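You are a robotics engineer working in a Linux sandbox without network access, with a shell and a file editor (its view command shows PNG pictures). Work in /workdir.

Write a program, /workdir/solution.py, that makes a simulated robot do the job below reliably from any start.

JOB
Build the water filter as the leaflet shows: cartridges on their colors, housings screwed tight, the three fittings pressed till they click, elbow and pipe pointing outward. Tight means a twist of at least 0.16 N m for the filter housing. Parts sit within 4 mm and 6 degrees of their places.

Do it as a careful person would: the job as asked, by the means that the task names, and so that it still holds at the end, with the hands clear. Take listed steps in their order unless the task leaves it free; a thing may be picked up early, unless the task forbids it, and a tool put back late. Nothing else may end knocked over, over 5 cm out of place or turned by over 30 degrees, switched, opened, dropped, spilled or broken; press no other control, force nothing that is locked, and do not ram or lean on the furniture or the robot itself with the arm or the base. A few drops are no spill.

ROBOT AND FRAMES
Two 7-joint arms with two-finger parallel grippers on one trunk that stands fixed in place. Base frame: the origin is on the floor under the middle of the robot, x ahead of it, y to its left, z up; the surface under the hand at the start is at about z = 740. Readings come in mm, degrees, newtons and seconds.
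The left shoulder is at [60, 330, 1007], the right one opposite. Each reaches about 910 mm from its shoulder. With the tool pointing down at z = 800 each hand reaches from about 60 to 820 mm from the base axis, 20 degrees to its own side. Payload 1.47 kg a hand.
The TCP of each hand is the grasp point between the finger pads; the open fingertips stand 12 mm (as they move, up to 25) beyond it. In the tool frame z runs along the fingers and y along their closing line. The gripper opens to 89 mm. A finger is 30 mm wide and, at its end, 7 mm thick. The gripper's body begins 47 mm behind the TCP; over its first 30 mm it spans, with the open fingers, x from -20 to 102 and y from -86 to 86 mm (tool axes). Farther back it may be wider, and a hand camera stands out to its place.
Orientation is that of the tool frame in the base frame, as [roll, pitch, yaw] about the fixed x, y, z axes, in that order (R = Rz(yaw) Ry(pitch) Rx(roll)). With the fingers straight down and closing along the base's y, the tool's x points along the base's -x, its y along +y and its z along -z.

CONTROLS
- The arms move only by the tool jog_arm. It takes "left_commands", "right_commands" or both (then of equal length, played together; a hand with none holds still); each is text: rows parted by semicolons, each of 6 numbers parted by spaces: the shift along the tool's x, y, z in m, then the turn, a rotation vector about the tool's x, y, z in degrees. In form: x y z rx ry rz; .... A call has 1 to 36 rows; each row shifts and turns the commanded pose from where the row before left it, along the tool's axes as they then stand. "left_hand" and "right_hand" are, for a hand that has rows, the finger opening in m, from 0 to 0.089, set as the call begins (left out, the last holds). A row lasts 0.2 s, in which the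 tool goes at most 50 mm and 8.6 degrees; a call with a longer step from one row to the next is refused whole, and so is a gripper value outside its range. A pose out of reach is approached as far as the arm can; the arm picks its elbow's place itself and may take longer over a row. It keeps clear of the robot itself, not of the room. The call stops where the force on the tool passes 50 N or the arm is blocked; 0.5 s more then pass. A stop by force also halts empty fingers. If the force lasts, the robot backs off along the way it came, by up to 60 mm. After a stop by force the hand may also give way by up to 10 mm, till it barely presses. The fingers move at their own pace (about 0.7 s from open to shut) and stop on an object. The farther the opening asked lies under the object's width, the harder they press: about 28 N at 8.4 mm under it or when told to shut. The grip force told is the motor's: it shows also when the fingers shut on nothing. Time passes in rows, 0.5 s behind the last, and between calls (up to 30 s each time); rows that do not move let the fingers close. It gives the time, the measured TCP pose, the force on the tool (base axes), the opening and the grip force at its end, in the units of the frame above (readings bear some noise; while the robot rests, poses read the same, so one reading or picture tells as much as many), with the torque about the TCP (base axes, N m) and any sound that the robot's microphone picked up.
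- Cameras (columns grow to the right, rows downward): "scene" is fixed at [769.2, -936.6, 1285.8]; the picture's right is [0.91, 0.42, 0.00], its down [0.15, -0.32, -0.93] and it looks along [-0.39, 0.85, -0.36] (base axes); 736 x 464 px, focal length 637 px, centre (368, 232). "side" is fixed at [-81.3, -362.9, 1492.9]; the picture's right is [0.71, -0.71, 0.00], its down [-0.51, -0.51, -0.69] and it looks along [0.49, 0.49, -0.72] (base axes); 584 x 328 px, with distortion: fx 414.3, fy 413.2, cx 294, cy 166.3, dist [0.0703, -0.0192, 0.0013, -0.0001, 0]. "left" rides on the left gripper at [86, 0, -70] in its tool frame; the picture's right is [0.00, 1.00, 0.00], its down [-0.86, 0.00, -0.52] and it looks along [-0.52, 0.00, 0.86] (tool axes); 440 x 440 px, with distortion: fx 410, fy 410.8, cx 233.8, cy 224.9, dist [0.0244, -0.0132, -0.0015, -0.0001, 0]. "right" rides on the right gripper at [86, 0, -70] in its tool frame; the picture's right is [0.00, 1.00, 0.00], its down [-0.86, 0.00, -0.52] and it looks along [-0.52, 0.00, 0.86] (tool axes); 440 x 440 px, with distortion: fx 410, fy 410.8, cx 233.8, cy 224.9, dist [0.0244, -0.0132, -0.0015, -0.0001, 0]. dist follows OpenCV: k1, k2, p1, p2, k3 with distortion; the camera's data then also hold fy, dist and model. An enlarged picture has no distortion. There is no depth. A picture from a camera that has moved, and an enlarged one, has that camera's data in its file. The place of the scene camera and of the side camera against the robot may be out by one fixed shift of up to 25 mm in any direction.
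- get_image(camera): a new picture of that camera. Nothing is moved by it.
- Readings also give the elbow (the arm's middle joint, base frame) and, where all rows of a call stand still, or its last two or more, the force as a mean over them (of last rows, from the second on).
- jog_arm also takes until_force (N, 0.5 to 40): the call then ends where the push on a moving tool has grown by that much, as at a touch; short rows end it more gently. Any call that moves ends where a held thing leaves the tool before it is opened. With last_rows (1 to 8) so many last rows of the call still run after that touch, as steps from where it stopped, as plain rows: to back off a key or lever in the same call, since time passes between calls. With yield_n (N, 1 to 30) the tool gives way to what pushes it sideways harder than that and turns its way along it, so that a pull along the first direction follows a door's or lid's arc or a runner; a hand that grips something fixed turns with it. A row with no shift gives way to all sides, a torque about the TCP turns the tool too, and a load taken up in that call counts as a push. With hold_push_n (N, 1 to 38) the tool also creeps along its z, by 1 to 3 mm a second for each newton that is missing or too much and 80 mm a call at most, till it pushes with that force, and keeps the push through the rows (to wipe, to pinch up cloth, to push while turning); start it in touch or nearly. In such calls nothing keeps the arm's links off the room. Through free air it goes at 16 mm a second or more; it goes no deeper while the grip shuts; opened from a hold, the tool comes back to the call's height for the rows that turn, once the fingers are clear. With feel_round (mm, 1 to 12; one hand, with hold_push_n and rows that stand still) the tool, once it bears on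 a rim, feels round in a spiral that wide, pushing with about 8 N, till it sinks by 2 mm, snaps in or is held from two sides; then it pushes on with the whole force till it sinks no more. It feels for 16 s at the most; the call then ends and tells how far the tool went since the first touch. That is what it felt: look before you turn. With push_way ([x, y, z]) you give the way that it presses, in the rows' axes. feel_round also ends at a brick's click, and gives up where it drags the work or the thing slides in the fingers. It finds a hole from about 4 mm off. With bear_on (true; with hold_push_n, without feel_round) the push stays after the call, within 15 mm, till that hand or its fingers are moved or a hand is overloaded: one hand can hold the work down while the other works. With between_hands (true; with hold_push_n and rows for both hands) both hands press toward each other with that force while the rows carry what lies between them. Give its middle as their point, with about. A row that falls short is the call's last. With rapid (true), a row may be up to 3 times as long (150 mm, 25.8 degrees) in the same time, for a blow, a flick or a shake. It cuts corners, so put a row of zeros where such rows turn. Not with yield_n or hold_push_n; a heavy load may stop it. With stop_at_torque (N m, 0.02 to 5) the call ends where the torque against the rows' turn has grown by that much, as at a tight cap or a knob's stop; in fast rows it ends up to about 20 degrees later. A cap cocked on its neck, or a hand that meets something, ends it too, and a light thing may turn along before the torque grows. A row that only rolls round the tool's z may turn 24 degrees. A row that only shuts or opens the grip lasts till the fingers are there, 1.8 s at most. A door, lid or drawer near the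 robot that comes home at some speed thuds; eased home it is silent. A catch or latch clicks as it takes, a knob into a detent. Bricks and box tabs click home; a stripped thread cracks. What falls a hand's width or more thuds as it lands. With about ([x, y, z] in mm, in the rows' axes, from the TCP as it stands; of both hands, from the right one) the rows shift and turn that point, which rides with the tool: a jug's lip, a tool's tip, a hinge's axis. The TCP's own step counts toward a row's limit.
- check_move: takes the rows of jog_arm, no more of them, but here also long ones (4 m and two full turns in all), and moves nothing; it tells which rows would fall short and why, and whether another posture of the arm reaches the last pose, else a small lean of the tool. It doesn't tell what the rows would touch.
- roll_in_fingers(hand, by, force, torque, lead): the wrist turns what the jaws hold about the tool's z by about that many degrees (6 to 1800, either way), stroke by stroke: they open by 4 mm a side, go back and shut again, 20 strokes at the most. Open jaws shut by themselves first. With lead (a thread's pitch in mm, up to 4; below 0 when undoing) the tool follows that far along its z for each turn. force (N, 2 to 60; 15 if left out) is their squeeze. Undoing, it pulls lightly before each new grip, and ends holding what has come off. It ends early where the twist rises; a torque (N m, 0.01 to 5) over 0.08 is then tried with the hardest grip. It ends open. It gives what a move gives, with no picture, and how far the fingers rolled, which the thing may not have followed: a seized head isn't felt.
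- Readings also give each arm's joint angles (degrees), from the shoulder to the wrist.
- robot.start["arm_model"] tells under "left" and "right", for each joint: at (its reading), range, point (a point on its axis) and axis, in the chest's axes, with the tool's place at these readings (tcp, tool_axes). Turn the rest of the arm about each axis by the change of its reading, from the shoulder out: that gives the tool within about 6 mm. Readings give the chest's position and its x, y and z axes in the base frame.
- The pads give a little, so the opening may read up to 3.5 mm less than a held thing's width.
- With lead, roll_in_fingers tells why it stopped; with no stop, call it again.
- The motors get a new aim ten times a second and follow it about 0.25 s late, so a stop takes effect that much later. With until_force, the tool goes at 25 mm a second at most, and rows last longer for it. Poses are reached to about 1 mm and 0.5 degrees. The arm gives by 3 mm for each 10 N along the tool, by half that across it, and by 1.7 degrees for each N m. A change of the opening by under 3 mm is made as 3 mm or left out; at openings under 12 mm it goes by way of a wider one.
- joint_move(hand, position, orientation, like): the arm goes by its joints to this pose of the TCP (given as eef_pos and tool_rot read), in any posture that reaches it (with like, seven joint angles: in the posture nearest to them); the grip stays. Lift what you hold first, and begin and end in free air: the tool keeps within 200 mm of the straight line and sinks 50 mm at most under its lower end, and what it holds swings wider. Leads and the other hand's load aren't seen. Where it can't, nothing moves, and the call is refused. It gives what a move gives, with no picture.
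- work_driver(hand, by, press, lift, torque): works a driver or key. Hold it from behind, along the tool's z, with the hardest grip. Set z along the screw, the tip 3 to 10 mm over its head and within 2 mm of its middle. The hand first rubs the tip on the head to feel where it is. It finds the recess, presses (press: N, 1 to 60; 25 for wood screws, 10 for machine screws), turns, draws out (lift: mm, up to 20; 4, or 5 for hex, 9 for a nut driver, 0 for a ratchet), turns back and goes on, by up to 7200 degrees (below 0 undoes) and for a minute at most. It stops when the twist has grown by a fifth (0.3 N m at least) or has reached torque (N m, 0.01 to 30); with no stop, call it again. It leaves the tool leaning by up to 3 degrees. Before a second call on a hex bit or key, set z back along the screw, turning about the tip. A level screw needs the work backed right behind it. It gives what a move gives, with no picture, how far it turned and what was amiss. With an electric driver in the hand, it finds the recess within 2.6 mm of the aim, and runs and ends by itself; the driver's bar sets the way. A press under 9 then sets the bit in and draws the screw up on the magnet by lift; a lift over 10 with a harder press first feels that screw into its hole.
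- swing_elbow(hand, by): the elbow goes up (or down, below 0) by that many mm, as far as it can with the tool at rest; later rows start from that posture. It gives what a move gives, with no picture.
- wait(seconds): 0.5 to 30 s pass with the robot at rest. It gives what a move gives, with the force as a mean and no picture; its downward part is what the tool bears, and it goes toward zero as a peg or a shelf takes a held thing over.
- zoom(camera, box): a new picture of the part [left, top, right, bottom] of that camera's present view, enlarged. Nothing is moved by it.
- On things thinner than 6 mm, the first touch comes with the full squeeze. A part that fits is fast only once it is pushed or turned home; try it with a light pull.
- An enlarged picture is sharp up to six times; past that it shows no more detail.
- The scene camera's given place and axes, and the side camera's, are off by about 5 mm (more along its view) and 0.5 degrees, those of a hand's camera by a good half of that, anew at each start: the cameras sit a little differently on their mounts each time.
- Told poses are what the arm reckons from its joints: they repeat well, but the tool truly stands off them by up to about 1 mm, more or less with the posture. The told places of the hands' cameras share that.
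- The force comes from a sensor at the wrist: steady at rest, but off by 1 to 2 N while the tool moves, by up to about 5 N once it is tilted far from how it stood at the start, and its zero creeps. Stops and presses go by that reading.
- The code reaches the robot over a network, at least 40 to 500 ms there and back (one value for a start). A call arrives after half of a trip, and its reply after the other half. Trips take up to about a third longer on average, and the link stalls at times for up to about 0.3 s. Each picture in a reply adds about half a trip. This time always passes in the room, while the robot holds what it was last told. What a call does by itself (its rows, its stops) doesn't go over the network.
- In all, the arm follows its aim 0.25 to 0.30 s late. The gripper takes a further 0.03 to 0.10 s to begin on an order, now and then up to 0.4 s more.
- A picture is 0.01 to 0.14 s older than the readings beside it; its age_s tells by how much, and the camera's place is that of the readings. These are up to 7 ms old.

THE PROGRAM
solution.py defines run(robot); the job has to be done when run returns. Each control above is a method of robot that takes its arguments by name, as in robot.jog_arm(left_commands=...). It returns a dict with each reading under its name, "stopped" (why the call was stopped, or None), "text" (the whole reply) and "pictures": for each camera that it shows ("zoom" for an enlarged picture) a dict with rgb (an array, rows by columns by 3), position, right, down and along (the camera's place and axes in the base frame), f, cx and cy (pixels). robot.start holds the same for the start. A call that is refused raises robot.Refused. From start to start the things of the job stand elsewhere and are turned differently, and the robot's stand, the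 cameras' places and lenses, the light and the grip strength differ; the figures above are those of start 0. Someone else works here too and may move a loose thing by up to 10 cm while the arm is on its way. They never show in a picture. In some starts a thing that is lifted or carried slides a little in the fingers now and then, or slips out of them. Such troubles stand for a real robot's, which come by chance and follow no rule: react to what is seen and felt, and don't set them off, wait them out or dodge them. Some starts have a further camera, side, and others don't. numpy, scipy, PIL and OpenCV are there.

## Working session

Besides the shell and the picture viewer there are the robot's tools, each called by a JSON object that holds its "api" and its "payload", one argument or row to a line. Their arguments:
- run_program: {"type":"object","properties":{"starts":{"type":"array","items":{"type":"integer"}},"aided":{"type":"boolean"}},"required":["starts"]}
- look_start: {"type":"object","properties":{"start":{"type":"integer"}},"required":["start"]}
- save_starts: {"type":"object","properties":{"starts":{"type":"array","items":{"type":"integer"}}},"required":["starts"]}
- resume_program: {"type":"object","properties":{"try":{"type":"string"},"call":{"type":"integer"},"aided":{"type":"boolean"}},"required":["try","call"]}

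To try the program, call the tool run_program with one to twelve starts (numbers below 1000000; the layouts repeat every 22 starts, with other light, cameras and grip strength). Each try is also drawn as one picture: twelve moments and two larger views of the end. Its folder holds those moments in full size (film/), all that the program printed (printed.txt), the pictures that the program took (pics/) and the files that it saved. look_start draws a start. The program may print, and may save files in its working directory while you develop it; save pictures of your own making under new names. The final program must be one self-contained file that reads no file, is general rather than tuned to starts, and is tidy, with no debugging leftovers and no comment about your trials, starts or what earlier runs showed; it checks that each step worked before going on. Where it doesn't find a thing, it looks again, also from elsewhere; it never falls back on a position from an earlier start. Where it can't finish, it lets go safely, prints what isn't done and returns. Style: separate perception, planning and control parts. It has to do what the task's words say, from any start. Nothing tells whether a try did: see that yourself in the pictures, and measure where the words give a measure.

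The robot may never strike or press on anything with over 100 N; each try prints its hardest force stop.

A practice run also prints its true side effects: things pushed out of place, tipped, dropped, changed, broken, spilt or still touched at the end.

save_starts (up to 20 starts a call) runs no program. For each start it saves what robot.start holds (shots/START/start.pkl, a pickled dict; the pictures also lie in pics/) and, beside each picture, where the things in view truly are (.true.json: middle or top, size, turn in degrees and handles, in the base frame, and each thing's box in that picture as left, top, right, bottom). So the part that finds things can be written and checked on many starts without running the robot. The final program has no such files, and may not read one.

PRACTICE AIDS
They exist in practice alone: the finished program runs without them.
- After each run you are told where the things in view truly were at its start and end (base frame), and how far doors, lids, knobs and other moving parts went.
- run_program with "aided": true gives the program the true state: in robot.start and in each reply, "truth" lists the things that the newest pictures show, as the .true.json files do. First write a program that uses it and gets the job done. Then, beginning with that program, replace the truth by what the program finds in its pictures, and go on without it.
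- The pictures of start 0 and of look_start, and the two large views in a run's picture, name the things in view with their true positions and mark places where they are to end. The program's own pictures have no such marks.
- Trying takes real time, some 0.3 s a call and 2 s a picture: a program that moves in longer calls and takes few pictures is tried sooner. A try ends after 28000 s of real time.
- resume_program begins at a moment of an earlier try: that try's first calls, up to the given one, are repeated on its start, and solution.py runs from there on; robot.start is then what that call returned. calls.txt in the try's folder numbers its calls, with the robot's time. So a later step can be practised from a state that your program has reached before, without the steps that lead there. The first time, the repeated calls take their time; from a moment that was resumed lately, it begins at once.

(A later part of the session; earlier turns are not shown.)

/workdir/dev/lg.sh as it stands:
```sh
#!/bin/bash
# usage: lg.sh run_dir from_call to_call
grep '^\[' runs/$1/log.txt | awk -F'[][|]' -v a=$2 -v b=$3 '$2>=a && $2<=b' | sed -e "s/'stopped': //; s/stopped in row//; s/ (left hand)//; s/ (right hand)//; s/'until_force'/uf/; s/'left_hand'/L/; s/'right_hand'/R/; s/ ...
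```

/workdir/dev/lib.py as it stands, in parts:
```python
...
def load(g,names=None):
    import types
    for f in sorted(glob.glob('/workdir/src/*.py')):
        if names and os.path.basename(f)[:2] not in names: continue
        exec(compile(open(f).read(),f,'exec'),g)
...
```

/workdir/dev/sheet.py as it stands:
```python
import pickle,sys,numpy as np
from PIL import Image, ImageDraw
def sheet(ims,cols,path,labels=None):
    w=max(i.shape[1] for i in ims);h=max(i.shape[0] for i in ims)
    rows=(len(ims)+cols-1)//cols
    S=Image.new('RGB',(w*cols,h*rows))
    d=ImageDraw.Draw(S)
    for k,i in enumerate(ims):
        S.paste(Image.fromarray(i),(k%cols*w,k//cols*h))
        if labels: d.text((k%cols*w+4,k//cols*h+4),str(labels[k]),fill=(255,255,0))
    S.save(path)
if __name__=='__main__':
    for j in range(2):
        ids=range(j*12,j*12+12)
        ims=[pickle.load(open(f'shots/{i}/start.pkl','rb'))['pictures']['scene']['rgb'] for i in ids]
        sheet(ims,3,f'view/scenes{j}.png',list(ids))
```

```bash
cd /workdir && cat src/70_skills.py src/80_job.py
```

```text
# =============================================================================
# Control: handling the parts
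# =============================================================================

TIGHT = 0.24            # N m, with a margin over what the job asks
TIGHT_ENOUGH = 0.20     # N m, where the pads slip before they get to that
STROKE = 300.0          # the longest turn in one grip
THREAD_TURN = 360 * THREAD_LENGTH / THREAD_LEAD
OVERSHOOT = 7.0         # how far past a part's place the hand feels for the bottom
PRESS_LIMIT = 46.0      # N
STIFFNESS = np.array([6.7, 6.7, 3.3])       # N per mm, of an arm with its fingers down


class Hands:
    """Picks, places, turns and presses, and checks each of these."""

    def __init__(self, world, planner, motion, scout):
        self.world, self.planner, self.motion, self.scout = world, planner, motion, scout

    @contextmanager
    def trying(self, reach):
        """Has the planner shun this reach if what is done with it goes wrong."""
        try:
            yield
        except Setback:
            self.planner.failed.append((reach.arm, reach.tool))
            raise

    def approach(self, thing, reach):
        """Takes the hand to where it has a close look at the part; gives the tool's pose to go to."""
        arm, grasp = reach.arm, reach.grasp
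        with self.trying(reach):
            self.motion.travel(arm, reach.posture(reach.tool @ shift(0, 0, -APPROACH)), grasp.opening)
            thing.pose = reach.pose
            self.scout.confirm(thing, [arm.look()])
        tool = self.planner.adapted(thing, reach)
        if tool is None:
            raise Setback(f"the {thing.kind.name} lies otherwise than planned for")
        arm.move(tool @ shift(0, 0, 10 - APPROACH))
        return tool

    def grip(self, thing, reach):
        """Brings the fingers round the part and shuts them."""
        arm, grasp = reach.arm, reach.grasp
        tool = self.approach(thing, reach)
        with self.trying(reach):
            arm.feel(tool, 5)
            if np.linalg.norm(arm.pose[:3, 3] - tool[:3, 3]) > 4:
                arm.back_off(grasp.opening)
                raise Bump(f"the hand met something on its way to the {thing.kind.name}")
            arm.set_opening(0)
            if not -4.5 < arm.opening - grasp.width < 3:
                arm.back_off(grasp.opening)
                thing.doubted = True
                raise Setback(f"the fingers didn't close on the {thing.kind.name} as planned")
        if not thing.mounted:
            sideways = arm.pose[:3, 1]
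            thing.pose = shift(sideways * (sideways @ (arm.pose - tool)[:3, 3])) @ thing.pose

    def carry(self, thing, move):
        """Takes the part up, brings it to the move's target and lets go of it."""
        arm = move.pick.arm
        self.grip(thing, move.pick)
        arm.hold(thing, thing.pose, move.pick.grasp)
        thing.refuted, thing.inspected = [], False
        if arm.move(shift(0, 0, LIFT) @ arm.pose, stride=12):
            raise Bump(f"the {thing.kind.name} didn't come up")
        with self.trying(move.place):
            self.place(move.place, move.target)

    def place(self, reach, target):
        """Sets the held part down at the target, and checks it if that is on the base."""
        arm, thing, base = reach.arm, reach.arm.load, self.world.base
        self.motion.travel(arm, reach.posture(shift(0, 0, target.entry + HOVER) @ reach.tool))
        if arm.feel(shift(0, 0, target.entry + POISE) @ reach.tool, 4, slow=0):
            arm.move(shift(0, 0, 15) @ arm.pose)
        seat = inverse(base.pose) @ reach.pose
        for attempt in range(3):
            view = arm.look()
            arm.hold(thing, fit_held(thing.kind, thing.pose, view), arm.grasp)
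            if target.entry:
                self.scout.confirm_base(view)
            pose = base.pose @ seat if target.entry else reach.pose
            if thing.kind.round or target.headings and pose[2, 2] > 0.5:
                pose = pose @ turn(Z, heading((inverse(pose) @ thing.pose)[:3, 0]))
            if self._lower(arm, pose, target, search=attempt > 0):
                break
            arm.move(shift(0, 0, target.entry + POISE) @ pose @ arm.grasp.pose, stride=10)
        else:
            raise Bump(f"the {thing.kind.name} doesn't go down to its place")
        arm.back_off(reach.grasp.opening)
        thing.mounted = target.entry > 0
        thing.pose = pose if thing.mounted else self.world.settled(thing.kind, pose)
        if thing.mounted:
            self.scout.confirm(thing, [arm.look()])

    def _lower(self, arm, pose, target, search):
        """Lowers the held part to the pose, feeling round for the way in if asked; tells if it got there."""
        tool = pose @ arm.grasp.pose
        arm.move(shift(0, 0, max(arm.pose[2, 3] - tool[2, 3] - 5, target.entry + 12)) @ tool)
        touched = arm.feel(shift(0, 0, -OVERSHOOT) @ tool, target.touch, stride=target.touch / 4.5,
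                           slow=min(target.entry, 25) + 6 + OVERSHOOT)
        if target.entry and not touched:
            return False
        if search and target.entry and arm.pose[2, 3] - tool[2, 3] > target.slack:
            arm.jog([arm.pose] * 2, hold_push_n=8, feel_round=4, push_way=(-arm.pose[2, :3]).tolist())
        return arm.pose[2, 3] - tool[2, 3] <= target.slack

    def withdraw(self, arm):
        """Takes the hand out to where it is clear of things: upward with a load, else backward."""
        points = apply(arm.pose, np.vstack(hand_points(round(arm.opening))))
        way = -arm.pose[:3, 2]
        if arm.load:
            points, way = np.vstack([points, arm.load.points]), Z
        room = Room(self.world, [arm.load, *(thing for thing in self.world.parts if thing.doubted)])
        steps = np.arange(0, 121, 15)[:, None] * way
        clear = room.clearance(points + steps[:, None]) > 12
        if clear.argmax():
            arm.move(shift(steps[clear.argmax()]) @ arm.pose, stride=10)

    def put_aside(self, arm):
        """Sets the held part down on a clear spot, or failing that right under the hand."""
        thing = arm.load
        for target in self.planner.stopovers(thing, thing.middle):
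            reaches = self.planner.places(thing, [arm.grasp], target, [arm])
            if reaches and arm.load:
                try:
                    return self.place(min(reaches, key=lambda reach: reach.cost), replace(target, slack=SAG))
                except Setback as setback:
                    print(setback)
        if arm.load:
            arm.feel(shift(0, 0, TABLE_TOP - 5 - thing.points[:, 2].min()) @ arm.pose, 4)
            thing.doubted = True
            arm.back_off(arm.grasp.opening)

    def shove(self, thing, reach, way):
        """Pushes a part along what it rests on, slowly."""
        arm, tool = reach.arm, self.approach(thing, reach)
        with self.trying(reach):
            if arm.feel(tool, 5):
                raise Bump(f"the hand met something on its way to the {thing.kind.name}")
        arm.feel(shift(way) @ tool, 8, slow=SHOVE)
        thing.pose, thing.doubted = arm.pose @ inverse(reach.grasp.pose), True
        arm.move(shift(-6 * unit(way)) @ arm.pose)
        arm.back_off(0)

    def align(self, thing, pose):
        """Turns a fitting on its pin toward the heading of the pose."""
        found = self.planner.aligning(thing, thing.pose, pose)
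        if found is None:
            thing.mounted = thing.fast
            raise Setback(f"no hand gets at the {thing.kind.name} to turn it")
        reach, stroke = found
        self.grip(thing, reach)
        stroke += wrap(heading(reach.pose[:3, 0]) - heading(thing.pose[:3, 0]))
        arm, centre = reach.arm, thing.pose[:3, 3]
        done = arm.wind(centre, stroke, stop_at_torque=0.15 if thing.fast else 0.4)
        thing.pose = turn(Z, done, centre) @ thing.pose
        arm.back_off(reach.grasp.opening)
        self.scout.confirm(thing, [arm.look()])

    def screw(self, thing):
        """Turns the housing down its thread, stroke by stroke, till it is tight.

        One that goes tight too soon sits cocked, and is undone again.
        """
        found = self.planner.turning(thing, thing.pose, -STROKE)
        if found is None:
            raise Setback("no hand gets at the housing to turn it")
        reach, stroke = found
        self.grip(thing, reach)
        arm, centre, opening = reach.arm, thing.pose[:3, 3], reach.grasp.opening
        start, twist = arm.pose, 0.0
        while True:
            done, felt = self._tighten(arm, centre, stroke)
            thing.wound, twist = thing.wound - done, max(twist, felt)
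            if twist >= TIGHT or thing.wound > 1.7 * THREAD_TURN or done > -10:
                break
            self._regrip(arm, centre, -done, start, opening)
        thing.fast = twist >= TIGHT_ENOUGH and thing.wound > 0.75 * THREAD_TURN
        if twist >= TIGHT_ENOUGH and not thing.fast:
            arm.wind(centre, -done, THREAD_LEAD)
            for _ in range(int((thing.wound + done + 180) / -stroke) + 1):
                self._regrip(arm, centre, stroke, turn(Z, stroke, centre) @ start, opening)
                arm.wind(centre, -stroke, THREAD_LEAD)
        arm.back_off(opening)
        if not thing.fast:
            thing.wound, thing.doubted, self.world.base.doubted = 0.0, True, True
            self.planner.failed.append((arm, reach.tool))
            raise Setback("the housing's thread didn't take")
        thing.pose = shift(0, 0, self.world.base.pose[2, 3] - thing.pose[2, 3]) @ thing.pose
        self.scout.confirm(thing, [arm.look()])

    def _tighten(self, arm, centre, stroke):
        """One stroke, eased out once the twist rises; gives how far it went and the greatest twist."""
        idle = arm.idle_twist()
        done = arm.wind(centre, stroke, THREAD_LEAD, stop_at_torque=0.1)
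        twist = arm.torque[2] - idle
        for _ in range(10):
            if twist >= TIGHT or done < stroke + 3:
                break
            done += arm.wind(centre, -3)
            twist = max(twist, arm.torque[2] - idle)
        return done, twist

    def _regrip(self, arm, centre, angle, tool, opening):
        """Lets go, turns the hand by the angle to the tool pose, and grips again."""
        arm.set_opening(opening)
        arm.wind(centre, angle, THREAD_LEAD)
        arm.move(tool)
        arm.set_opening(0)

    def press(self, thing, pose):
        """Pushes a fitting down its pin till it clicks, unless a close look shows it askew of the pose."""
        reach = self.planner.pressing(thing)
        if reach is None:
            raise Setback(f"no hand gets at the {thing.kind.name} to press it")
        arm, grasp, rig = reach.arm, reach.grasp, reach.arm.rig
        tool = self.approach(thing, reach)
        if thing.askew(pose) > 3.5:
            return
        if grasp.width:
            arm.feel(shift(0, 0, 3) @ tool, 5)
            arm.set_opening(0)
        arm.rest()
        idle = arm.force
        arm.feel(shift(0, 0, -4) @ tool, 5)
        for _ in range(14):
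            *sideways, push = arm.force - idle
            if "snap" in rig.sounds or push > PRESS_LIMIT - 2:
                break
            relief = np.array([*sideways, -min(7, 0.8 * (PRESS_LIMIT - push))])
            arm.move(shift(relief / STIFFNESS) @ arm.pose, stride=1)
        arm.move(shift((arm.force - idle) / STIFFNESS + 2 * Z) @ arm.pose, stride=3)
        arm.back_off(grasp.opening)
        thing.fast = "snap" in rig.sounds
        self.scout.confirm(thing, [arm.look()])
        if not thing.fast:
            self.planner.failed.append((arm, reach.tool))
            raise Setback(f"the {thing.kind.name} didn't click")

# =============================================================================
# The job
# =============================================================================

MOST_MOVES = 20         # for one step, setbacks included


@dataclass(eq=False)
class Step:
    """One part of the leaflet's list; the target's pose is in the base's frame."""
    kind: Kind
    target: Target
    part: Thing = None


def leaflet_steps(colours):
    """Risers, cartridges on their colours, housings, and then the three fittings."""
    steps = [Step(RISER, Target(shift(socket - RISER_DEPTH * Z), RISER_DEPTH + NECK_HEIGHT, 7))
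             for socket in SOCKETS]
    steps += [Step(CARTRIDGES[colour], Target(shift(socket), RISER.length - RISER_DEPTH, 5))
              for socket, colour in zip(SOCKETS, colours)]
    steps += [Step(HOUSING, Target(shift(socket + THREAD_LENGTH * Z), 80 - THREAD_LENGTH, 3.5))
              for socket in SOCKETS]
    return steps + [Step(kind, Target(shift(PINS[kind.name] + Z) @ turn(Z, angle), PIN_HEIGHT, 6, 3.5))
                    for kind, angle in ((KNOB, 0), (ELBOW, 180), (PIPE, 0))]


class Job:
    """Goes through the leaflet's steps, each time doing what the state of things calls for."""

    def __init__(self, robot):
        self.rig, self.world = Rig(robot), World()
        self.planner = Planner(self.world, self.rig.arms)
        self.motion = Motion(self.planner)
        self.scout = Scout(self.world, self.planner, self.motion)
        self.hands = Hands(self.world, self.planner, self.motion, self.scout)
        self.steps = None       # those that are still to do

    def build(self):
        if self.persist(self.prepare):
            while self.steps and self.persist(lambda: self.advance(self.steps[0])):
                self.steps.pop(0)
                self.rig.sounds.clear()
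                self.planner.failed.clear()
        self.persist(self.stand_clear, 4)
        if self.steps is None:
            print("Not done: nothing is built, as the kit couldn't be made out.")
        elif self.steps:
            print("Not done: " + ", ".join(step.kind.name for step in self.steps) + ".")
        else:
            print("The water filter is built.")

    def persist(self, task, most=MOST_MOVES):
        """Calls the task till it says that it is done, recovering from setbacks; tells if it got done."""
        setback = None
        for _ in range(most):
            try:
                if setback:
                    self.recover(setback)
                setback = None
                if task():
                    return True
            except Setback as error:
                print(f"Setback: {error}.")
                setback = error
        return False

    def recover(self, setback):
        arm = self.planner.active
        if arm is not None:
            self.hands.withdraw(arm)
            if arm.load:
                self.hands.put_aside(arm)
        if isinstance(setback, Bump) and self.steps:
            self.scout.review()

    def prepare(self):
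        if self.world.board.pose is None:
            self.scout.take_stock()
        self.steps = leaflet_steps(self.scout.read_colours())
        return True

    def stand_clear(self):
        for arm in self.rig.arms:
            if arm.load:
                self.hands.put_aside(arm)
        for arm in sorted(self.rig.arms, key=lambda arm: arm is not self.planner.active):
            self.motion.park(arm)
        return True

    def advance(self, step):
        """Does the next thing that the step needs; tells whether it needed nothing more."""
        base = self.world.base
        if base.doubted or base.pose is None:
            self.scout.locate(base)
        goal = replace(step.target, pose=base.pose @ step.target.pose)
        for thing in self.world.parts:
            if thing.doubted:
                self.scout.locate(thing, goal.pose if thing is step.part else None)
        part = step.part
        if part is None or not part.mounted:
            self.bring(step, goal)
            return False
        part.fast |= part.kind.name in PINS and "snap" in self.rig.sounds
        if part.askew(goal.pose) > (6 if part.fast else 2.5):
            self.hands.align(part, goal.pose)
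        elif part.kind is HOUSING and not part.fast:
            self.hands.screw(part)
        elif part.kind.name in PINS and not part.fast:
            self.hands.press(part, goal.pose)
        else:
            return True
        return False

    def bring(self, step, goal):
        """Carries the handiest part of the step's kind to the goal, or a stage nearer to it."""
        spare = [part for part in self.world.parts if part.kind is step.kind and not part.mounted]
        known = [part for part in spare if part.pose is not None]
        known.sort(key=lambda part: (part is not step.part, np.linalg.norm(part.middle - goal.pose[:3, 3])))
        for step.part in known:
            move = self.planner.plan(step.part, goal)
            if move:
                return self.hands.carry(step.part, move)
        for step.part in known:
            if not step.part.inspected:
                return self.scout.locate(step.part, goal.pose)
            push = self.planner.shoving(step.part)
            if push:
                return self.hands.shove(step.part, *push)
        for step.part in spare:
            self.scout.locate(step.part, goal.pose)
        if len(known) == len(spare):
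            raise Setback(f"no hand gets at the {step.kind.name}")


def run(robot):
    Job(robot).build()
```

```bash
cd /workdir && sed -n 294,362p src/50_planning.py; cat src/30_robot_model.py
```

```text
LIFT = 45.0             # a part is raised this far before it travels
HOVER = 52.0            # and comes to a halt this far over what it goes into
POISE = 28.0            # from this far over that, its seat in the fingers is looked at
MOST_DROP = 9.0         # it is let go of this far over the board at most, if the fingers reach below it
ANY_HEADING = tuple(range(-165, 181, 15))
SHOVE = 50.0            # a hemmed-in part is pushed this far
FAIR_COST = 7.0         # a move that costs less needs no second thought


@dataclass(eq=False)
class Target:
    """Where a part is to be set down."""
    pose: np.ndarray
    entry: float = 0.0          # how deep it goes into or over something on the base
    slack: float = 6.0          # how far short of the pose it may come to rest
    touch: float = 6.0          # the force, in N, that tells that it has come to rest
    headings: tuple = ()        # the turns about the vertical to choose from, if the heading is free


@dataclass(eq=False)
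class Reach:
    """A posture in which an arm holds a part, that stands in this pose, with this grasp."""
    arm: "Arm"
    grasp: Grasp
    pose: np.ndarray
    joints: np.ndarray
    cost: float

    @property
    def tool(self):
        return self.pose @ self.grasp.pose

    def posture(self, tool):
        """The joint angles for a tool pose nearby."""
        return self.arm.chain.follow(self.joints, tool[None])[0][0]


@dataclass(eq=False)
class Move:
    pick: Reach
    place: Reach
    target: Target

    @property
    def cost(self):
        travel = np.abs(self.pick.joints - self.place.joints).max()
        travel += np.abs(self.pick.joints - self.pick.arm.joints).max()
        return self.pick.grasp.cost + self.pick.cost + self.place.cost + 0.12 * travel


class Planner:
    """Finds which arm can take a part how, and put it where."""

    def __init__(self, world, arms):
        self.world, self.arms = world, arms
        self.active = None          # the arm that is over the table; the other one is parked
        self.failed = []            # (arm, tool pose) that went wrong and isn't tried again

    def room(self, arm, but=(), parked=True):
        other = next(other for other in self.arms if other is not arm)
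        return Room(self.world, but, other.chain.solids(other.parking if parked else other.joints))

    def lookout(self, point, reach, slant, azimuths):
        """The handiest arm and posture in which a camera looks at the point, or None."""
        sights = [np.sin(np.radians(slant)) * level(azimuth) + np.cos(np.radians(slant)) * Z for azimuth in azimuths]
        tools = np.array([camera_tool(point + reach * sight, -sight, level(roll))
                          for sight in sights for roll in range(0, 360, 30)])
        gaps = Room(self.world).clearance(apply(tools, np.vstack(hand_points(round(FULL_OPENING)))))
        tools, found = tools[gaps > 30], []

# =============================================================================
# The robot's model
# =============================================================================

HANDS = ("left", "right")
FULL_OPENING = 89.0
FINGERS_DOWN = make_pose(np.diag([-1.0, 1.0, -1.0]))
CAMERA_IN_TOOL = shift(86, 0, -70) @ turn(Y, -31.13) @ turn(Z, 90)


def camera_tool(eye, along, down):
    """The tool's pose in which its camera looks from the eye, with about this way down its picture."""
    right = unit(np.cross(down, along))
    return make_pose(np.c_[right, np.cross(along, right), along], eye) @ inverse(CAMERA_IN_TOOL)


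def in_sight(tool, point):
    """Whether the hand's camera has the point well within its picture."""
    *across, depth = apply(inverse(tool @ CAMERA_IN_TOOL), point)
    return np.abs(across).max() < 0.47 * depth


def linkage_angle(opening):
    """How far the fingers' links (55 mm long) lean outward, in radians."""
    return np.arcsin((opening / 2 - 9.0) / 55.0)


def fingertip(opening):
    """How far the fingertips stand beyond the TCP."""
    return 55.0 * np.cos(linkage_angle(opening)) - 30.0


def _bar(start, end, width, thickness):
    """A link in the tool's y-z plane."""
    start, end = np.r_[0, start], np.r_[0, end]
    along = unit(end - start)
    frame = make_pose(np.c_[X, np.cross(along, X), along], start)
    size = np.linalg.norm(end - start)
    return Box((-width / 2, -thickness / 2, -3), (width / 2, thickness / 2, size + 3), frame)


@lru_cache(maxsize=None)
def finger_solids(opening):
    """Both pads first, then the other links of the fingers, in the tool frame."""
    gap, tip, lean = opening / 2, fingertip(opening), linkage_angle(opening)
    elbow = np.array([35, -91]) + 47 * np.array([np.sin(lean + 0.55), np.cos(lean + 0.55)])
    finger = [Box((-16, gap, tip - 38), (16, gap + 7, tip)),
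              Box((-8, gap + 7, tip - 45), (8, gap + 13.5, tip - 12)),
              _bar((20, -76), (gap + 11, tip - 46), 32, 12),
              _bar((gap + 11, tip - 46), (gap + 26, tip - 61), 18, 16),
              _bar(elbow, (gap + 26, tip - 61), 14, 14),
              _bar((35, -91), elbow, 14, 14)]
    return [solid for link in finger for solid in (link, link.moved(turn(Z, 180)))]


def finger_shape(opening):
    """The edges of the fingertips that the hand's own camera sees against the room."""
    gap, tip = opening / 2, fingertip(opening)
    shape = Shape(0.7, finger_solids(round(opening))[:2], spots=[])
    for side in (1, -1):
        mirror = np.array([1, side, 1])
        for start, end, free in (((-14.45, gap, tip - 5), (-14.45, gap, tip - 22), -X),
                                 ((-10.5, gap, tip - 1.5), (10.5, gap, tip - 1.5), Z),
                                 ((13.55, gap + 2.8, tip), (13.55, gap + 6, tip), Z),
                                 ((16.1, gap + 6.7, tip - 3), (16.1, gap + 6.7, tip - 16), Y)):
            shape.line(mirror * start, mirror * end, mirror * free)
    return shape


PALM_SOLIDS = [Box((-27, -52, -80), (27, 52, -43)), Box((-37, -50, -150), (37, 50, -80)),
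               Box((-57, -19, -126), (-34, 19, -79)),
               Box((-14, -14, -27), (14, 14, 1), CAMERA_IN_TOOL),
               Cylinder((30, 0, -125), (85, 0, -85), 7), Cylinder((0, 0, -150), (0, 0, -180), 52)]


@lru_cache(maxsize=None)
def hand_points(opening):
    """Points on the fingertips, and on the rest of the hand, in the tool frame."""
    links = finger_solids(opening)
    body = [*links[4:], *PALM_SOLIDS]
    points = np.vstack([solid.surface(20) for solid in body])
    outside = np.all([solid.distance(points) > -0.5 for solid in body], axis=0)
    return (np.vstack([s.surface(8) for s in links[:2]] + [s.surface(16) for s in links[2:4]]),
            points[outside])


class Chain:
    """The kinematics of one arm; joint angles are in radians, in stacks of seven."""

    LINK_RADIUS = 62.0

    def __init__(self, model, chest):
        self.zero = np.radians(model["at"])
        self.low, self.high = np.radians(model["range"]).T
        self.axes = unit(np.array(model["axis"]) @ chest[:3, :3].T)
        self.points = apply(chest, model["point"])
        tool = Rotation.from_matrix(np.array(model["tool_axes"]).T).as_matrix()
        self.tool = chest @ make_pose(tool, model["tcp"])
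        self.shoulder = self.points[0]
        self._skew = np.array([np.cross(np.eye(3), axis) for axis in self.axes])

    def forward(self, joints):
        """The tool's poses, and each joint's place and axis."""
        change = np.atleast_2d(joints) - self.zero
        count = len(change)
        rotation, position = np.tile(np.eye(3), (count, 1, 1)), np.zeros((count, 3))
        points, axes = np.empty((count, 7, 3)), np.empty((count, 7, 3))
        for k, skew in enumerate(self._skew):
            points[:, k] = rotation @ self.points[k] + position
            axes[:, k] = rotation @ self.axes[k]
            angle = change[:, k, None, None]
            step = np.eye(3) + np.sin(angle) * skew + (1 - np.cos(angle)) * (skew @ skew)
            rotation = rotation @ step
            position = points[:, k] - rotation @ self.points[k]
        frames = np.tile(np.eye(4), (count, 1, 1))
        frames[:, :3, :3], frames[:, :3, 3] = rotation, position
        return frames @ self.tool, points, axes

    def postures(self, targets, swivel=0.0):
        """Elbow-up joint angles that reach the targets, and whether they do."""
        wrists = targets[:, :3, 3] - 250 * targets[:, :3, 2] - self.shoulder
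        joints = np.tile(np.radians([0, -10, swivel, 110, 0, 80, 0]), (len(targets), 1))
        joints[:, 0] = np.arctan2(wrists[:, 1], wrists[:, 0]) * self.axes[0, 2] - joints[:, 2]
        tools, _, axes = self.forward(joints)
        wanted = targets[:, :3, 1] - axes[:, 6] * (targets[:, :3, 1] * axes[:, 6]).sum(1)[:, None]
        joints[:, 6] = np.arctan2((np.cross(tools[:, :3, 1], wanted) * axes[:, 6]).sum(1),
                                  (tools[:, :3, 1] * wanted).sum(1))
        joints, _ = self.follow(joints, targets, rounds=8, free_roll=True)
        joints[:, 6] = np.radians(wrap(np.degrees(joints[:, 6])))
        return self.follow(joints, targets)

    def follow(self, joints, targets, rounds=6, free_roll=False):
        """Joint angles near the given ones that reach the targets, and whether they do."""
        joints = np.array(np.atleast_2d(joints), float)
        slack = np.r_[np.zeros(6), 9.0 * free_roll]
        for round_ in range(rounds + 1):
            tools, points, axes = self.forward(joints)
            error = np.c_[(targets[:, :3, 3] - tools[:, :3, 3]) / 300, rotation_vector(
                targets[:, :3, :3] @ tools[:, :3, :3].transpose(0, 2, 1))]
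            size = np.linalg.norm(error, axis=1)
            if round_ == rounds or size.max() < 1e-3:
                return joints, size < 4e-3
            rows = np.concatenate([np.cross(axes, tools[:, None, :3, 3] - points) / 300, axes], 2)
            damped = rows.transpose(0, 2, 1) @ rows + 3e-4 * np.eye(6)
            step = (rows @ np.linalg.solve(damped, error[:, :, None]))[:, :, 0]
            step /= np.maximum(1, np.abs(step).max(1, keepdims=True) / 0.5)
            joints = np.clip(joints + step, self.low - slack, self.high + slack)

    def spare(self, joints):
        """How many degrees the joint nearest to its limit has left."""
        return np.degrees(np.minimum(joints - self.low, self.high - joints).min(-1))

    def link_points(self, joints):
        """Middles of spheres of LINK_RADIUS that cover the arm from the shoulder to the hand."""
        tools, points, _ = self.forward(joints)
        flange = tools[:, :3, 3] - 200 * tools[:, :3, 2]
        knots = [points[:, 1], points[:, 3], points[:, 5], points[:, 6], flange]
        return np.stack([a + t * (b - a) for a, b, count in zip(knots, knots[1:], (4, 6, 2, 1))
                         for t in np.arange(1, count + 1) / count], 1)

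    def solids(self, joints):
        """Solids that cover the arm and its hand, with the room that the robot keeps around them."""
        tool = self.forward(joints)[0][0]
        knots = [self.shoulder - 210 * Z, self.shoulder, *self.link_points(joints)[0]]
        return ([Cylinder(a, b, self.LINK_RADIUS + 55) for a, b in itertools.pairwise(knots)]
                + [Box((-60, -90, -200), (115, 90, 25), tool)])
```

```bash
cd /workdir && bash dev/lg.sh 020_start86 585 606 260; echo; bash dev/lg.sh 020_start83 262 292 260; echo; bash dev/lg.sh 020_start85 178 204 260
```

```text
[585|1203] mounted pipe 0.55 [346.7 75.1 850.2] d[0.1 0.3 0. ] r[0.1 -0.2 0.9] head119.7 true[346.0, 76.0, 851.0] tilt0 yaw119.0
[586|1204] . jog_ {} [359.4 54.9 953.8] F [0.1 -0.4 1.1] M [0.08, 0.0, 0.01] o 23.9 {}
[588|1210] . jog_ {uf: 5} [358.5 54.1 903.9] F [0.3 -0.5 0.7] M [0.09, 0.02, 0.0] o 23.9 {}
[589|1211] . jog_ {L: 0.0} [358.6 54.1 904.1] F [0.4 -0.4 0.9] M [0.08, 0.02, 0.01] o 9.9 {}
[590|1216] . jog_ {'stop_at_torque': 0.4} [358.6 54.4 904.1] F [0.2 -0.8 0.7] M [0.09, 0.0, 0.02] o 9.9 {}
[591|1217] . jog_ {L: 0.024} [358.6 54.4 904.1] F [0.1 -0.6 0.8] M [0.1, -0.02, 0.01] o 23.9 {}
[592|1219] . jog_ {} [358.2 53.9 964.1] F [0. -0.4 0.5] M [0.07, -0.02, 0.01] o 23.9 {}
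[594|1220] mounted pipe 0.61 [358. 30.1 850.2] d[-0.4 -0.2 -0. ] r[-0.1 0.1 -0.8] head-91.8 true[357.0, 29.0, 851.0] tilt0 yaw-92.0
[594|1220] ADVANCE pipe
[594|1220] PRESS pipe
[594|1220] APPROACH left tilt40 w10 h69 play5.0 c0.0 at[353.8 54.5 854.5] z[0.64, -0.02, -0.77] q[28 -10 22 155 -77 26 -61]
[595|1222] . jog_ {L: 0.02} [358.2 53.6 964. ] F [0.1 -0.5 0.5] M [0.09, -0.01, 0.01] o 20.0 {}
[595|1222] SETBACK the left arm has no free way
[595|1222] ADVANCE pipe
[595|1222] PRESS pipe
[595|1222] APPROACH right tilt40 w10 h69 play5.0 c0.4 at[355.3 57.8 854.5] z[0.44, -0.47, -0.76] q[67 24 1 109 -38 72 135]
[597|1228] . jog_ {R: 0.02} [290.4 -439.9 1122.4] F [-0.1 -0.1 0.1] M [0.01, -0.01, 0.01] o 19.5 {}
[601|1234] mounted pipe 0.71 [358. 29.7 850.1] d[-0. -0.4 -0.1] r[-1.7 -0.9 1.1] head-90.7 true[357.0, 29.0, 851.0] tilt0 yaw-92.0
[602|1235] . jog_ {} [331.7 81.7 890.8] F [0.3 0.1 -0.2] M [-0.02, 0.0, 0.0] o 19.5 {}
[604|1240] . jog_ {uf: 5} [355.5 56.6 855.6] F [0.2 0.1 -0.1] M [-0.03, 0.0, 0.01] o 19.5 {}
[605|1242] . jog_ {R: 0.0} [355.3 56.9 856.1] F [2.5 0.9 -0.2] M [0.09, -0.18, 0.02] o 9.9 {}

[262|534] mounted housing 0.70 [517.5 124.7 839.4] d[0.1 -0.2 0.4] r[0.6 0.3 -0.2] head-63.8 true[517.0, 125.0, 839.0] tilt0 yaw-177.0
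[262|534] ADVANCE housing
[262|534] ADVANCE housing
[262|534] CARRY housing cost 5.2
[262|534] APPROACH left tilt38 w57 h89 play7.0 c3.8 at[217.8 402.1 785.5] z[0.61, -0.49, -0.63] q[-113 -17 38 177 60 68 12]
[266|542] track housing 0.71 [243.2 381.5 780.7] d[-1. 0.4 0.2] r[7.4 -6.6 -0.3] true[244.0, 381.0, 780.0] tilt90 yaw-129.0
[266|542] detect housing 0.71 (array([243.2, 381.5, 780.6]), [1.0, 0.03, 0.01]) 2s
[267|546] . jog_ {} [181.1 428.4 820.9] F [0.3 0.1 0.2] M [-0.01, 0.06, -0.07] o 71.3 {}
[269|548] . jog_ {uf: 5} [182. 429. 820.2] F [0.4 0.3 -0.2] M [-0.05, 0.03, -0.08] o 71.3 {}
[270|549] . jog_ {L: 0.071} [182. 429. 820.2] F [0.3 0.4 0. ] M [-0.05, 0.03, -0.09] o 71.3 {}
[271|551] . jog_ {} [143.8 456.1 858.2] F [0.1 0.3 -0.3] M [-0.05, 0.0, -0.06] o 71.3 {}
[271|551] SETBACK the hand met something on its way to the housing
[271|551] REVIEW 
[287|577] . jog_ {L: 0.089} [302.7 429.9 1124.9] F [0.1 -0.1 0.4] M [0.0, 0.07, -0.02] o 88.8 {}

[180|374] . jog_ {L: 0.071} [342.2 300.7 833.6] F [1.5 -0.2 1.1] M [0.13, 0.16, -0.13] o 70.3 {}
[182|375] track housing 0.73 [330.2 245.2 780.6] d[-0.7 0.7 0. ] r[0.1 -0. -0.5] true[330.0, 244.0, 780.0] tilt90 yaw169.0
[182|375] detect housing 0.73 (array([330.2, 245.2, 780.6]), [1.0, 0.0, 0.0]) 1s
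[183|378] . jog_ {} [340.2 295.6 825.7] F [1.3 0. 1. ] M [0.09, 0.13, -0.1] o 70.3 {}
[185|384] . jog_ {uf: 5} [334.1 264.6 785.9] F [1.3 -0.3 1.2] M [0.15, 0.13, -0.12] o 70.3 {}
[186|386] . jog_ {L: 0.0} [334.2 264.8 786.1] F [1.5 0. 1.3] M [0.11, 0.14, -0.12] o 58.0 {}
[187|388] . jog_ {} [337.1 266.5 837.7] F [0.2 -0.7 12.6] M [0.03, 0.16, -0.11] o 0.0 {' 4: the held thing left the tool; the commanded pose is now the measured one'}
[188|390] SETBACK the housing slipped out of the fingers
[188|390] ADVANCE housing
[188|390] LOCATE housing
[189|391] . join {} [338.2 253.2 859.3] F [1.1 -1.9 3.7] M [0.4, 0.04, -0.11] o 0.0 {'stopped: the held thing left the tool; the commanded pose is now the measured one'}
[189|391] SETBACK the left arm was stopped on its way: stopped: the held thing left the tool; the commanded pose is now the measured one
[189|391] REVIEW 
```

```bash
cd /workdir && ls runs/020_start86; sed -n 445,449p runs/020_start86/calls.txt | cut -c1-600; cat dev/ds.py; cat dev/t_plan.py; python3 - <<'E'
import pickle
s=pickle.load(open('shots/0/start.pkl','rb'))
print(s['arm_model']['left']['range'])
E
grep -h -E 'APPROACH|PLACE' runs/01[568]*/log.txt runs/020*/log.txt | grep -oE 'q\[.*\]' | tr -d 'q[]' | awk '{print $4}' | sort -n | uniq -c | tail -22
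```

```text
calls.txt
film
film.png
log.txt
pics
printed.txt
shots.pkl
solution.py
445 940.7 s jog_arm
446 942.4 s jog_arm
447 944.0 s jog_arm
448 946.8 s wait
449 949.9 s jog_arm
import sys; sys.path.insert(0,'/workdir/dev'); import lib,pickle,json,glob,time; lib.load(globals())
from sheet import sheet
np.set_printoptions(precision=1, suppress=True, linewidth=170); cv2.setNumThreads(1)
def load_views(path):
    cams={h:Camera() for h in HANDS}; out=[]
    for tag,h,d in pickle.load(open(path,'rb')):
        if 'lens' in d:
            pic=dict(rgb=d['rgb'],f=d['focal'][0],fy=d['focal'][1],cx=d['centre'][0]+.5,cy=d['centre'][1]+.5,dist=d['lens'])
        else: pic=d['picture']
        v=View(pic,cams[h],d['tool'],d['opening']); v.tag=tag; v.hand=h
        out.append(v)
    return out,cams
def overlay(v,items,scale=1.5,gamma=0.8):
    im=cv2.resize((255*(v.rgb/255.)**gamma).astype('u1'),None,fx=scale,fy=scale,interpolation=cv2.INTER_CUBIC)
    for k,(shape,pose) in enumerate(items):
        p,_=shape.edges(apply(inverse(pose),v.eye)); p=apply(pose,p); p=p[v.shows(p)]
        for u in (v.project(p)[0]+.5)*scale-.5: cv2.circle(im,tuple(int(round(x*8)) for x in u),6,[(255,0,255),(0,255,255),(255,255,0)][k%3],-1,cv2.LINE_AA,3)
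    return im
def rect(v,o,ex,ey,ur,vr,s,g=5):
    u=np.arange(*ur,1/s); w=np.arange(*vr,1/s); U,V=np.meshgrid(u,w)
    im=cv2.remap(v.rgb,v.project(np.array(o)+U[...,None]*np.array(ex)+V[...,None]*np.array(ey))[0].astype('f4'),None,cv2.INTER_CUBIC)
    im=(255*(im/255.)**0.7).astype('u1')
    for a in range(-600,600,g):
        x=int(round((a-u[0])*s))
        if a%(2*g)==0: cv2.putText(im,str(a),(x-10,12),0,0.38,(255,255,0)); cv2.putText(im,str(a),(0,int((a-w[0])*s)+3),0,0.38,(255,255,0))
        for b in range(-600,600,g): cv2.circle(im,(x,int(round((b-w[0])*s))),1,(255,0,0),-1)
    return im
def true_things(start):
    out=[]
    for s in (start%22,start%22+22):
        for f in glob.glob(f'/workdir/shots/{s}/pics/*.true.json'):
            for t in json.load(open(f))['things']:
                if not any(o['name']==t['name'] and np.linalg.norm(np.subtract(o['centre'],t['centre']))<10 for o in out): out.append(t)
    return out
def true_of(start,name): return [t for t in true_things(start) if all(w in t['name'] for w in name.split()) and (name=='leaflet' or 'leaflet' not in t['name'])]
DATA=sorted(glob.glob('/workdir/runs/009_start*/shots.pkl'))+sorted(glob.glob('/workdir/runs/008_start*/shots.pkl'))
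def start_of(path): return int(path.split('start')[-1].split('/')[0])
def pmap(f,items):
    import multiprocessing as mp
    with mp.get_context('fork').Pool(2) as p:
        for r in p.imap(f,items): yield r
KINDS={k.name:k for k in [BOARD,LEAFLET,BASE,*PARTS]}
def load_world(s):
    w=World(); free=[w.board,w.leaflet,w.base,*w.parts]
    for name,pose in pickle.load(open(f'/workdir/dev/world_{s}.pkl','rb')):
        if name=='holder': continue
        if name=='edge': w.table_edge=pose; continue
        t=next(t for t in free if t.kind.name==name and t.pose is None); w.put(t,pose)
    return w
def survey_views(s):
    vs,cams=load_views([p for p in DATA if start_of(p)==s][0]); vs=[v for v in vs if v.tag=='survey']
    for h in HANDS: calibrate(cams[h],[v for v in vs if v.hand==h])
    return vs
def closeup(vs,P,items,half=90,size=400):
    v=min(vs,key=lambda v:np.linalg.norm(v.project(np.array(P,float))[0]-[233,190])); sc=size/2/half
    im=overlay(v,items,sc); c=((v.project(np.array(P,float))[0]+.5)*sc).astype(int)
    return np.pad(im,((size,size),(size,size),(0,0)))[c[1]+size//2:c[1]+size*3//2,c[0]+size//2:c[0]+size*3//2]
def load_shots(run):
    out=[]
    for d in pickle.load(open(f'/workdir/runs/{run}/shots.pkl','rb')):
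        cam=Camera(); cam.correction=d['correction']; cam.grey=d['grey']
        v=View(dict(rgb=cv2.imdecode(d['rgb'],1),f=d['focal'],cx=d['centre'][0]+.5,cy=d['centre'][1]+.5),cam,d['tool'],d['opening'])
        v.n,v.tag,v.hand,v.truth,v.state,v.load=d['n'],d['tag'],d['hand'],d['truth'],d['world'],d.get('load'); out.append(v)
    for h in HANDS:
        last=[v for v in out if v.hand==h][-1].camera
        for v in out:
            if v.hand==h and not v.camera.correction[:3,3].any(): v.camera=last
    B=out[-1].state[0][1]; e=find_table_edge(B,out[:8]) if B is not None else 0.0
    for v in out: v.edge=e
    return out
def shot(vs,n): return min(vs,key=lambda v:abs(v.n-n))
def world_of(v):
    w=World()
    for t,(name,pose,seat) in zip((w.board,w.holder,w.leaflet,w.base,*w.parts),v.state): t.pose,t.mounted=pose,seat is not None and seat is not False
    w.table_edge=getattr(v,'edge',0.0)
    return w
def show(ims,name='a',cols=3):
    h=max(i.shape[0] for i in ims); w=max(i.shape[1] for i in ims); ims=[np.pad(i,((0,h-i.shape[0]),(0,w-i.shape[1]),(0,0))) for i in ims]
    ims+= [0*ims[0]]*(-len(ims)%cols) if len(ims)>cols else []
    rows=[np.hstack(ims[k:k+cols]) for k in range(0,len(ims),cols)]
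    cv2.imwrite(f'/workdir/view/{name}.png',np.vstack(rows)[...,::-1])
def labelled(v,items=None,scale=1.0,text=''):
    w=world_of(v); im=overlay(v,[(t.kind.shape,t.pose) for t in w.things()] if items is None else items,scale)
    cv2.putText(im,f'{v.n} {v.tag} {text}',(4,14),0,.45,(255,255,255),1,cv2.LINE_AA); return im
import os; os.environ['OMP_NUM_THREADS']=os.environ['OPENBLAS_NUM_THREADS']='1'
exec(open('/workdir/dev/ds.py').read())
class FakeArm:
    def __init__(s,hand,st):
        chest=make_pose(np.array(st["chest axes"]).T,st["chest position"]); s.hand=hand; s.chain=Chain(st['arm_model'][hand],chest)
        side=1 if hand=='left' else -1
        s.parking=s.chain.postures((shift(290,side*440,1120)@turn(Z,180+side*25)@FINGERS_DOWN)[None])[0][0]; s.joints=s.parking
st=pickle.load(open('/workdir/shots/0/start.pkl','rb'))
def sim(w,name):
    arms=[FakeArm(h,st) for h in HANDS]; P=Planner(w,arms); line=f'{name}: '; t0=time.time()
    for stp in leaflet_steps(('white','black','orange')):
        kind=stp.kind; goal=replace(stp.target,pose=w.base.pose@stp.target.pose)
        cands=sorted([p for p in w.parts if p.kind is kind and not p.mounted],key=lambda p:np.linalg.norm(p.middle-goal.pose[:3,3]))
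        for step in range(4):
            t1=time.time()
            for th in cands:
                m=P.plan(th,goal)
                if m: break
            if not m: line+=f'{kind.name[:3]}:NONE '; th.pose=goal.pose; break
            cands=[th]; arm=m.pick.arm; ch=arm.chain
            if P.active not in (None,arm): P.active.joints=P.active.parking
            P.active=arm
            q=ch.follow(m.pick.joints,(m.pick.tool@shift(0,0,-APPROACH))[None])[0][0]
            a=route(ch,P.room(arm),arm.joints,q,m.pick.grasp.opening)
            q0=ch.follow(m.pick.joints,(shift(0,0,45)@m.pick.tool)[None])[0][0]; q1=ch.follow(m.place.joints,(shift(0,0,m.target.entry+HOVER)@m.place.tool)[None])[0][0]
            b=route(ch,P.room(arm,(th,)),q0,q1,m.pick.grasp.width,apply(inverse(m.pick.grasp.pose),kind.shape.points))
            arm.joints=ch.follow(m.place.joints,(m.place.tool@shift(0,0,-APPROACH))[None])[0][0]
            th.pose=m.place.pose
            tag='' if m.target is goal else '~' if m.target.entry else '>'+('S' if th.pose[2,2]>.5 else 'L')
            line+=f'{kind.name[:3]}{tag}{arm.hand[0].upper()}{m.pick.grasp.tilt:.0f}c{m.cost:.0f}{"" if a is not None and b is not None else "[NOROUTE]"}{f"({time.time()-t1:.0f}s)" if time.time()-t1>8 else ""} '
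            if m.target.entry: break
        else: line+='LOOP '; th.pose=goal.pose
        th.mounted=True
        for k in range(5):
            if kind.round or abs(wrap(heading(goal.pose[:3,0])-heading(th.pose[:3,0])))<3: break
            f=P.aligning(th,th.pose,goal.pose)
            if not f: line+='turn:NONE '; break
            line+=f'turn{f[0].grasp.tilt:.0f}/{f[1]:.0f} '; th.pose=turn(Z,f[1],th.pose[:3,3])@th.pose
        if kind is HOUSING:
            t1=time.time(); f=P.turning(th,th.pose,-STROKE); line+=f'scr{f[0].grasp.tilt:.0f}/{-f[1]:.0f}({time.time()-t1:.0f}s) ' if f else 'scr:NONE '
        th.pose=goal.pose
        if kind in (KNOB,ELBOW,PIPE):
            b=P.pressing(th); line+=f'press{b.grasp.tilt:.0f}c{b.cost:.0f} ' if b else 'press:NONE '
    return line+f't={time.time()-t0:.0f}'
def one(s): return sim(load_world(s),s)
if __name__=='__main__':
    for l in pmap(one,[int(a) for a in sys.argv[1:]] or [start_of(p) for p in DATA if start_of(p) not in (22,23,25)]): print(l,flush=True)
[[-175.0, 175.0], [-116.0, 118.0], [-175.0, 175.0], [-3.0, 181.0], [-175.0, 175.0], [-95.0, 178.0], [-175.0, 175.0]]
      5 153
      5 154
      1 155
      6 156
      5 157
      9 158
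      1 159
      4 161
      1 162
      4 163
      1 164
      2 165
      3 167
      2 168
      2 169
      1 170
      1 171
      1 172
      2 173
      2 174
      1 175
      1 177
```

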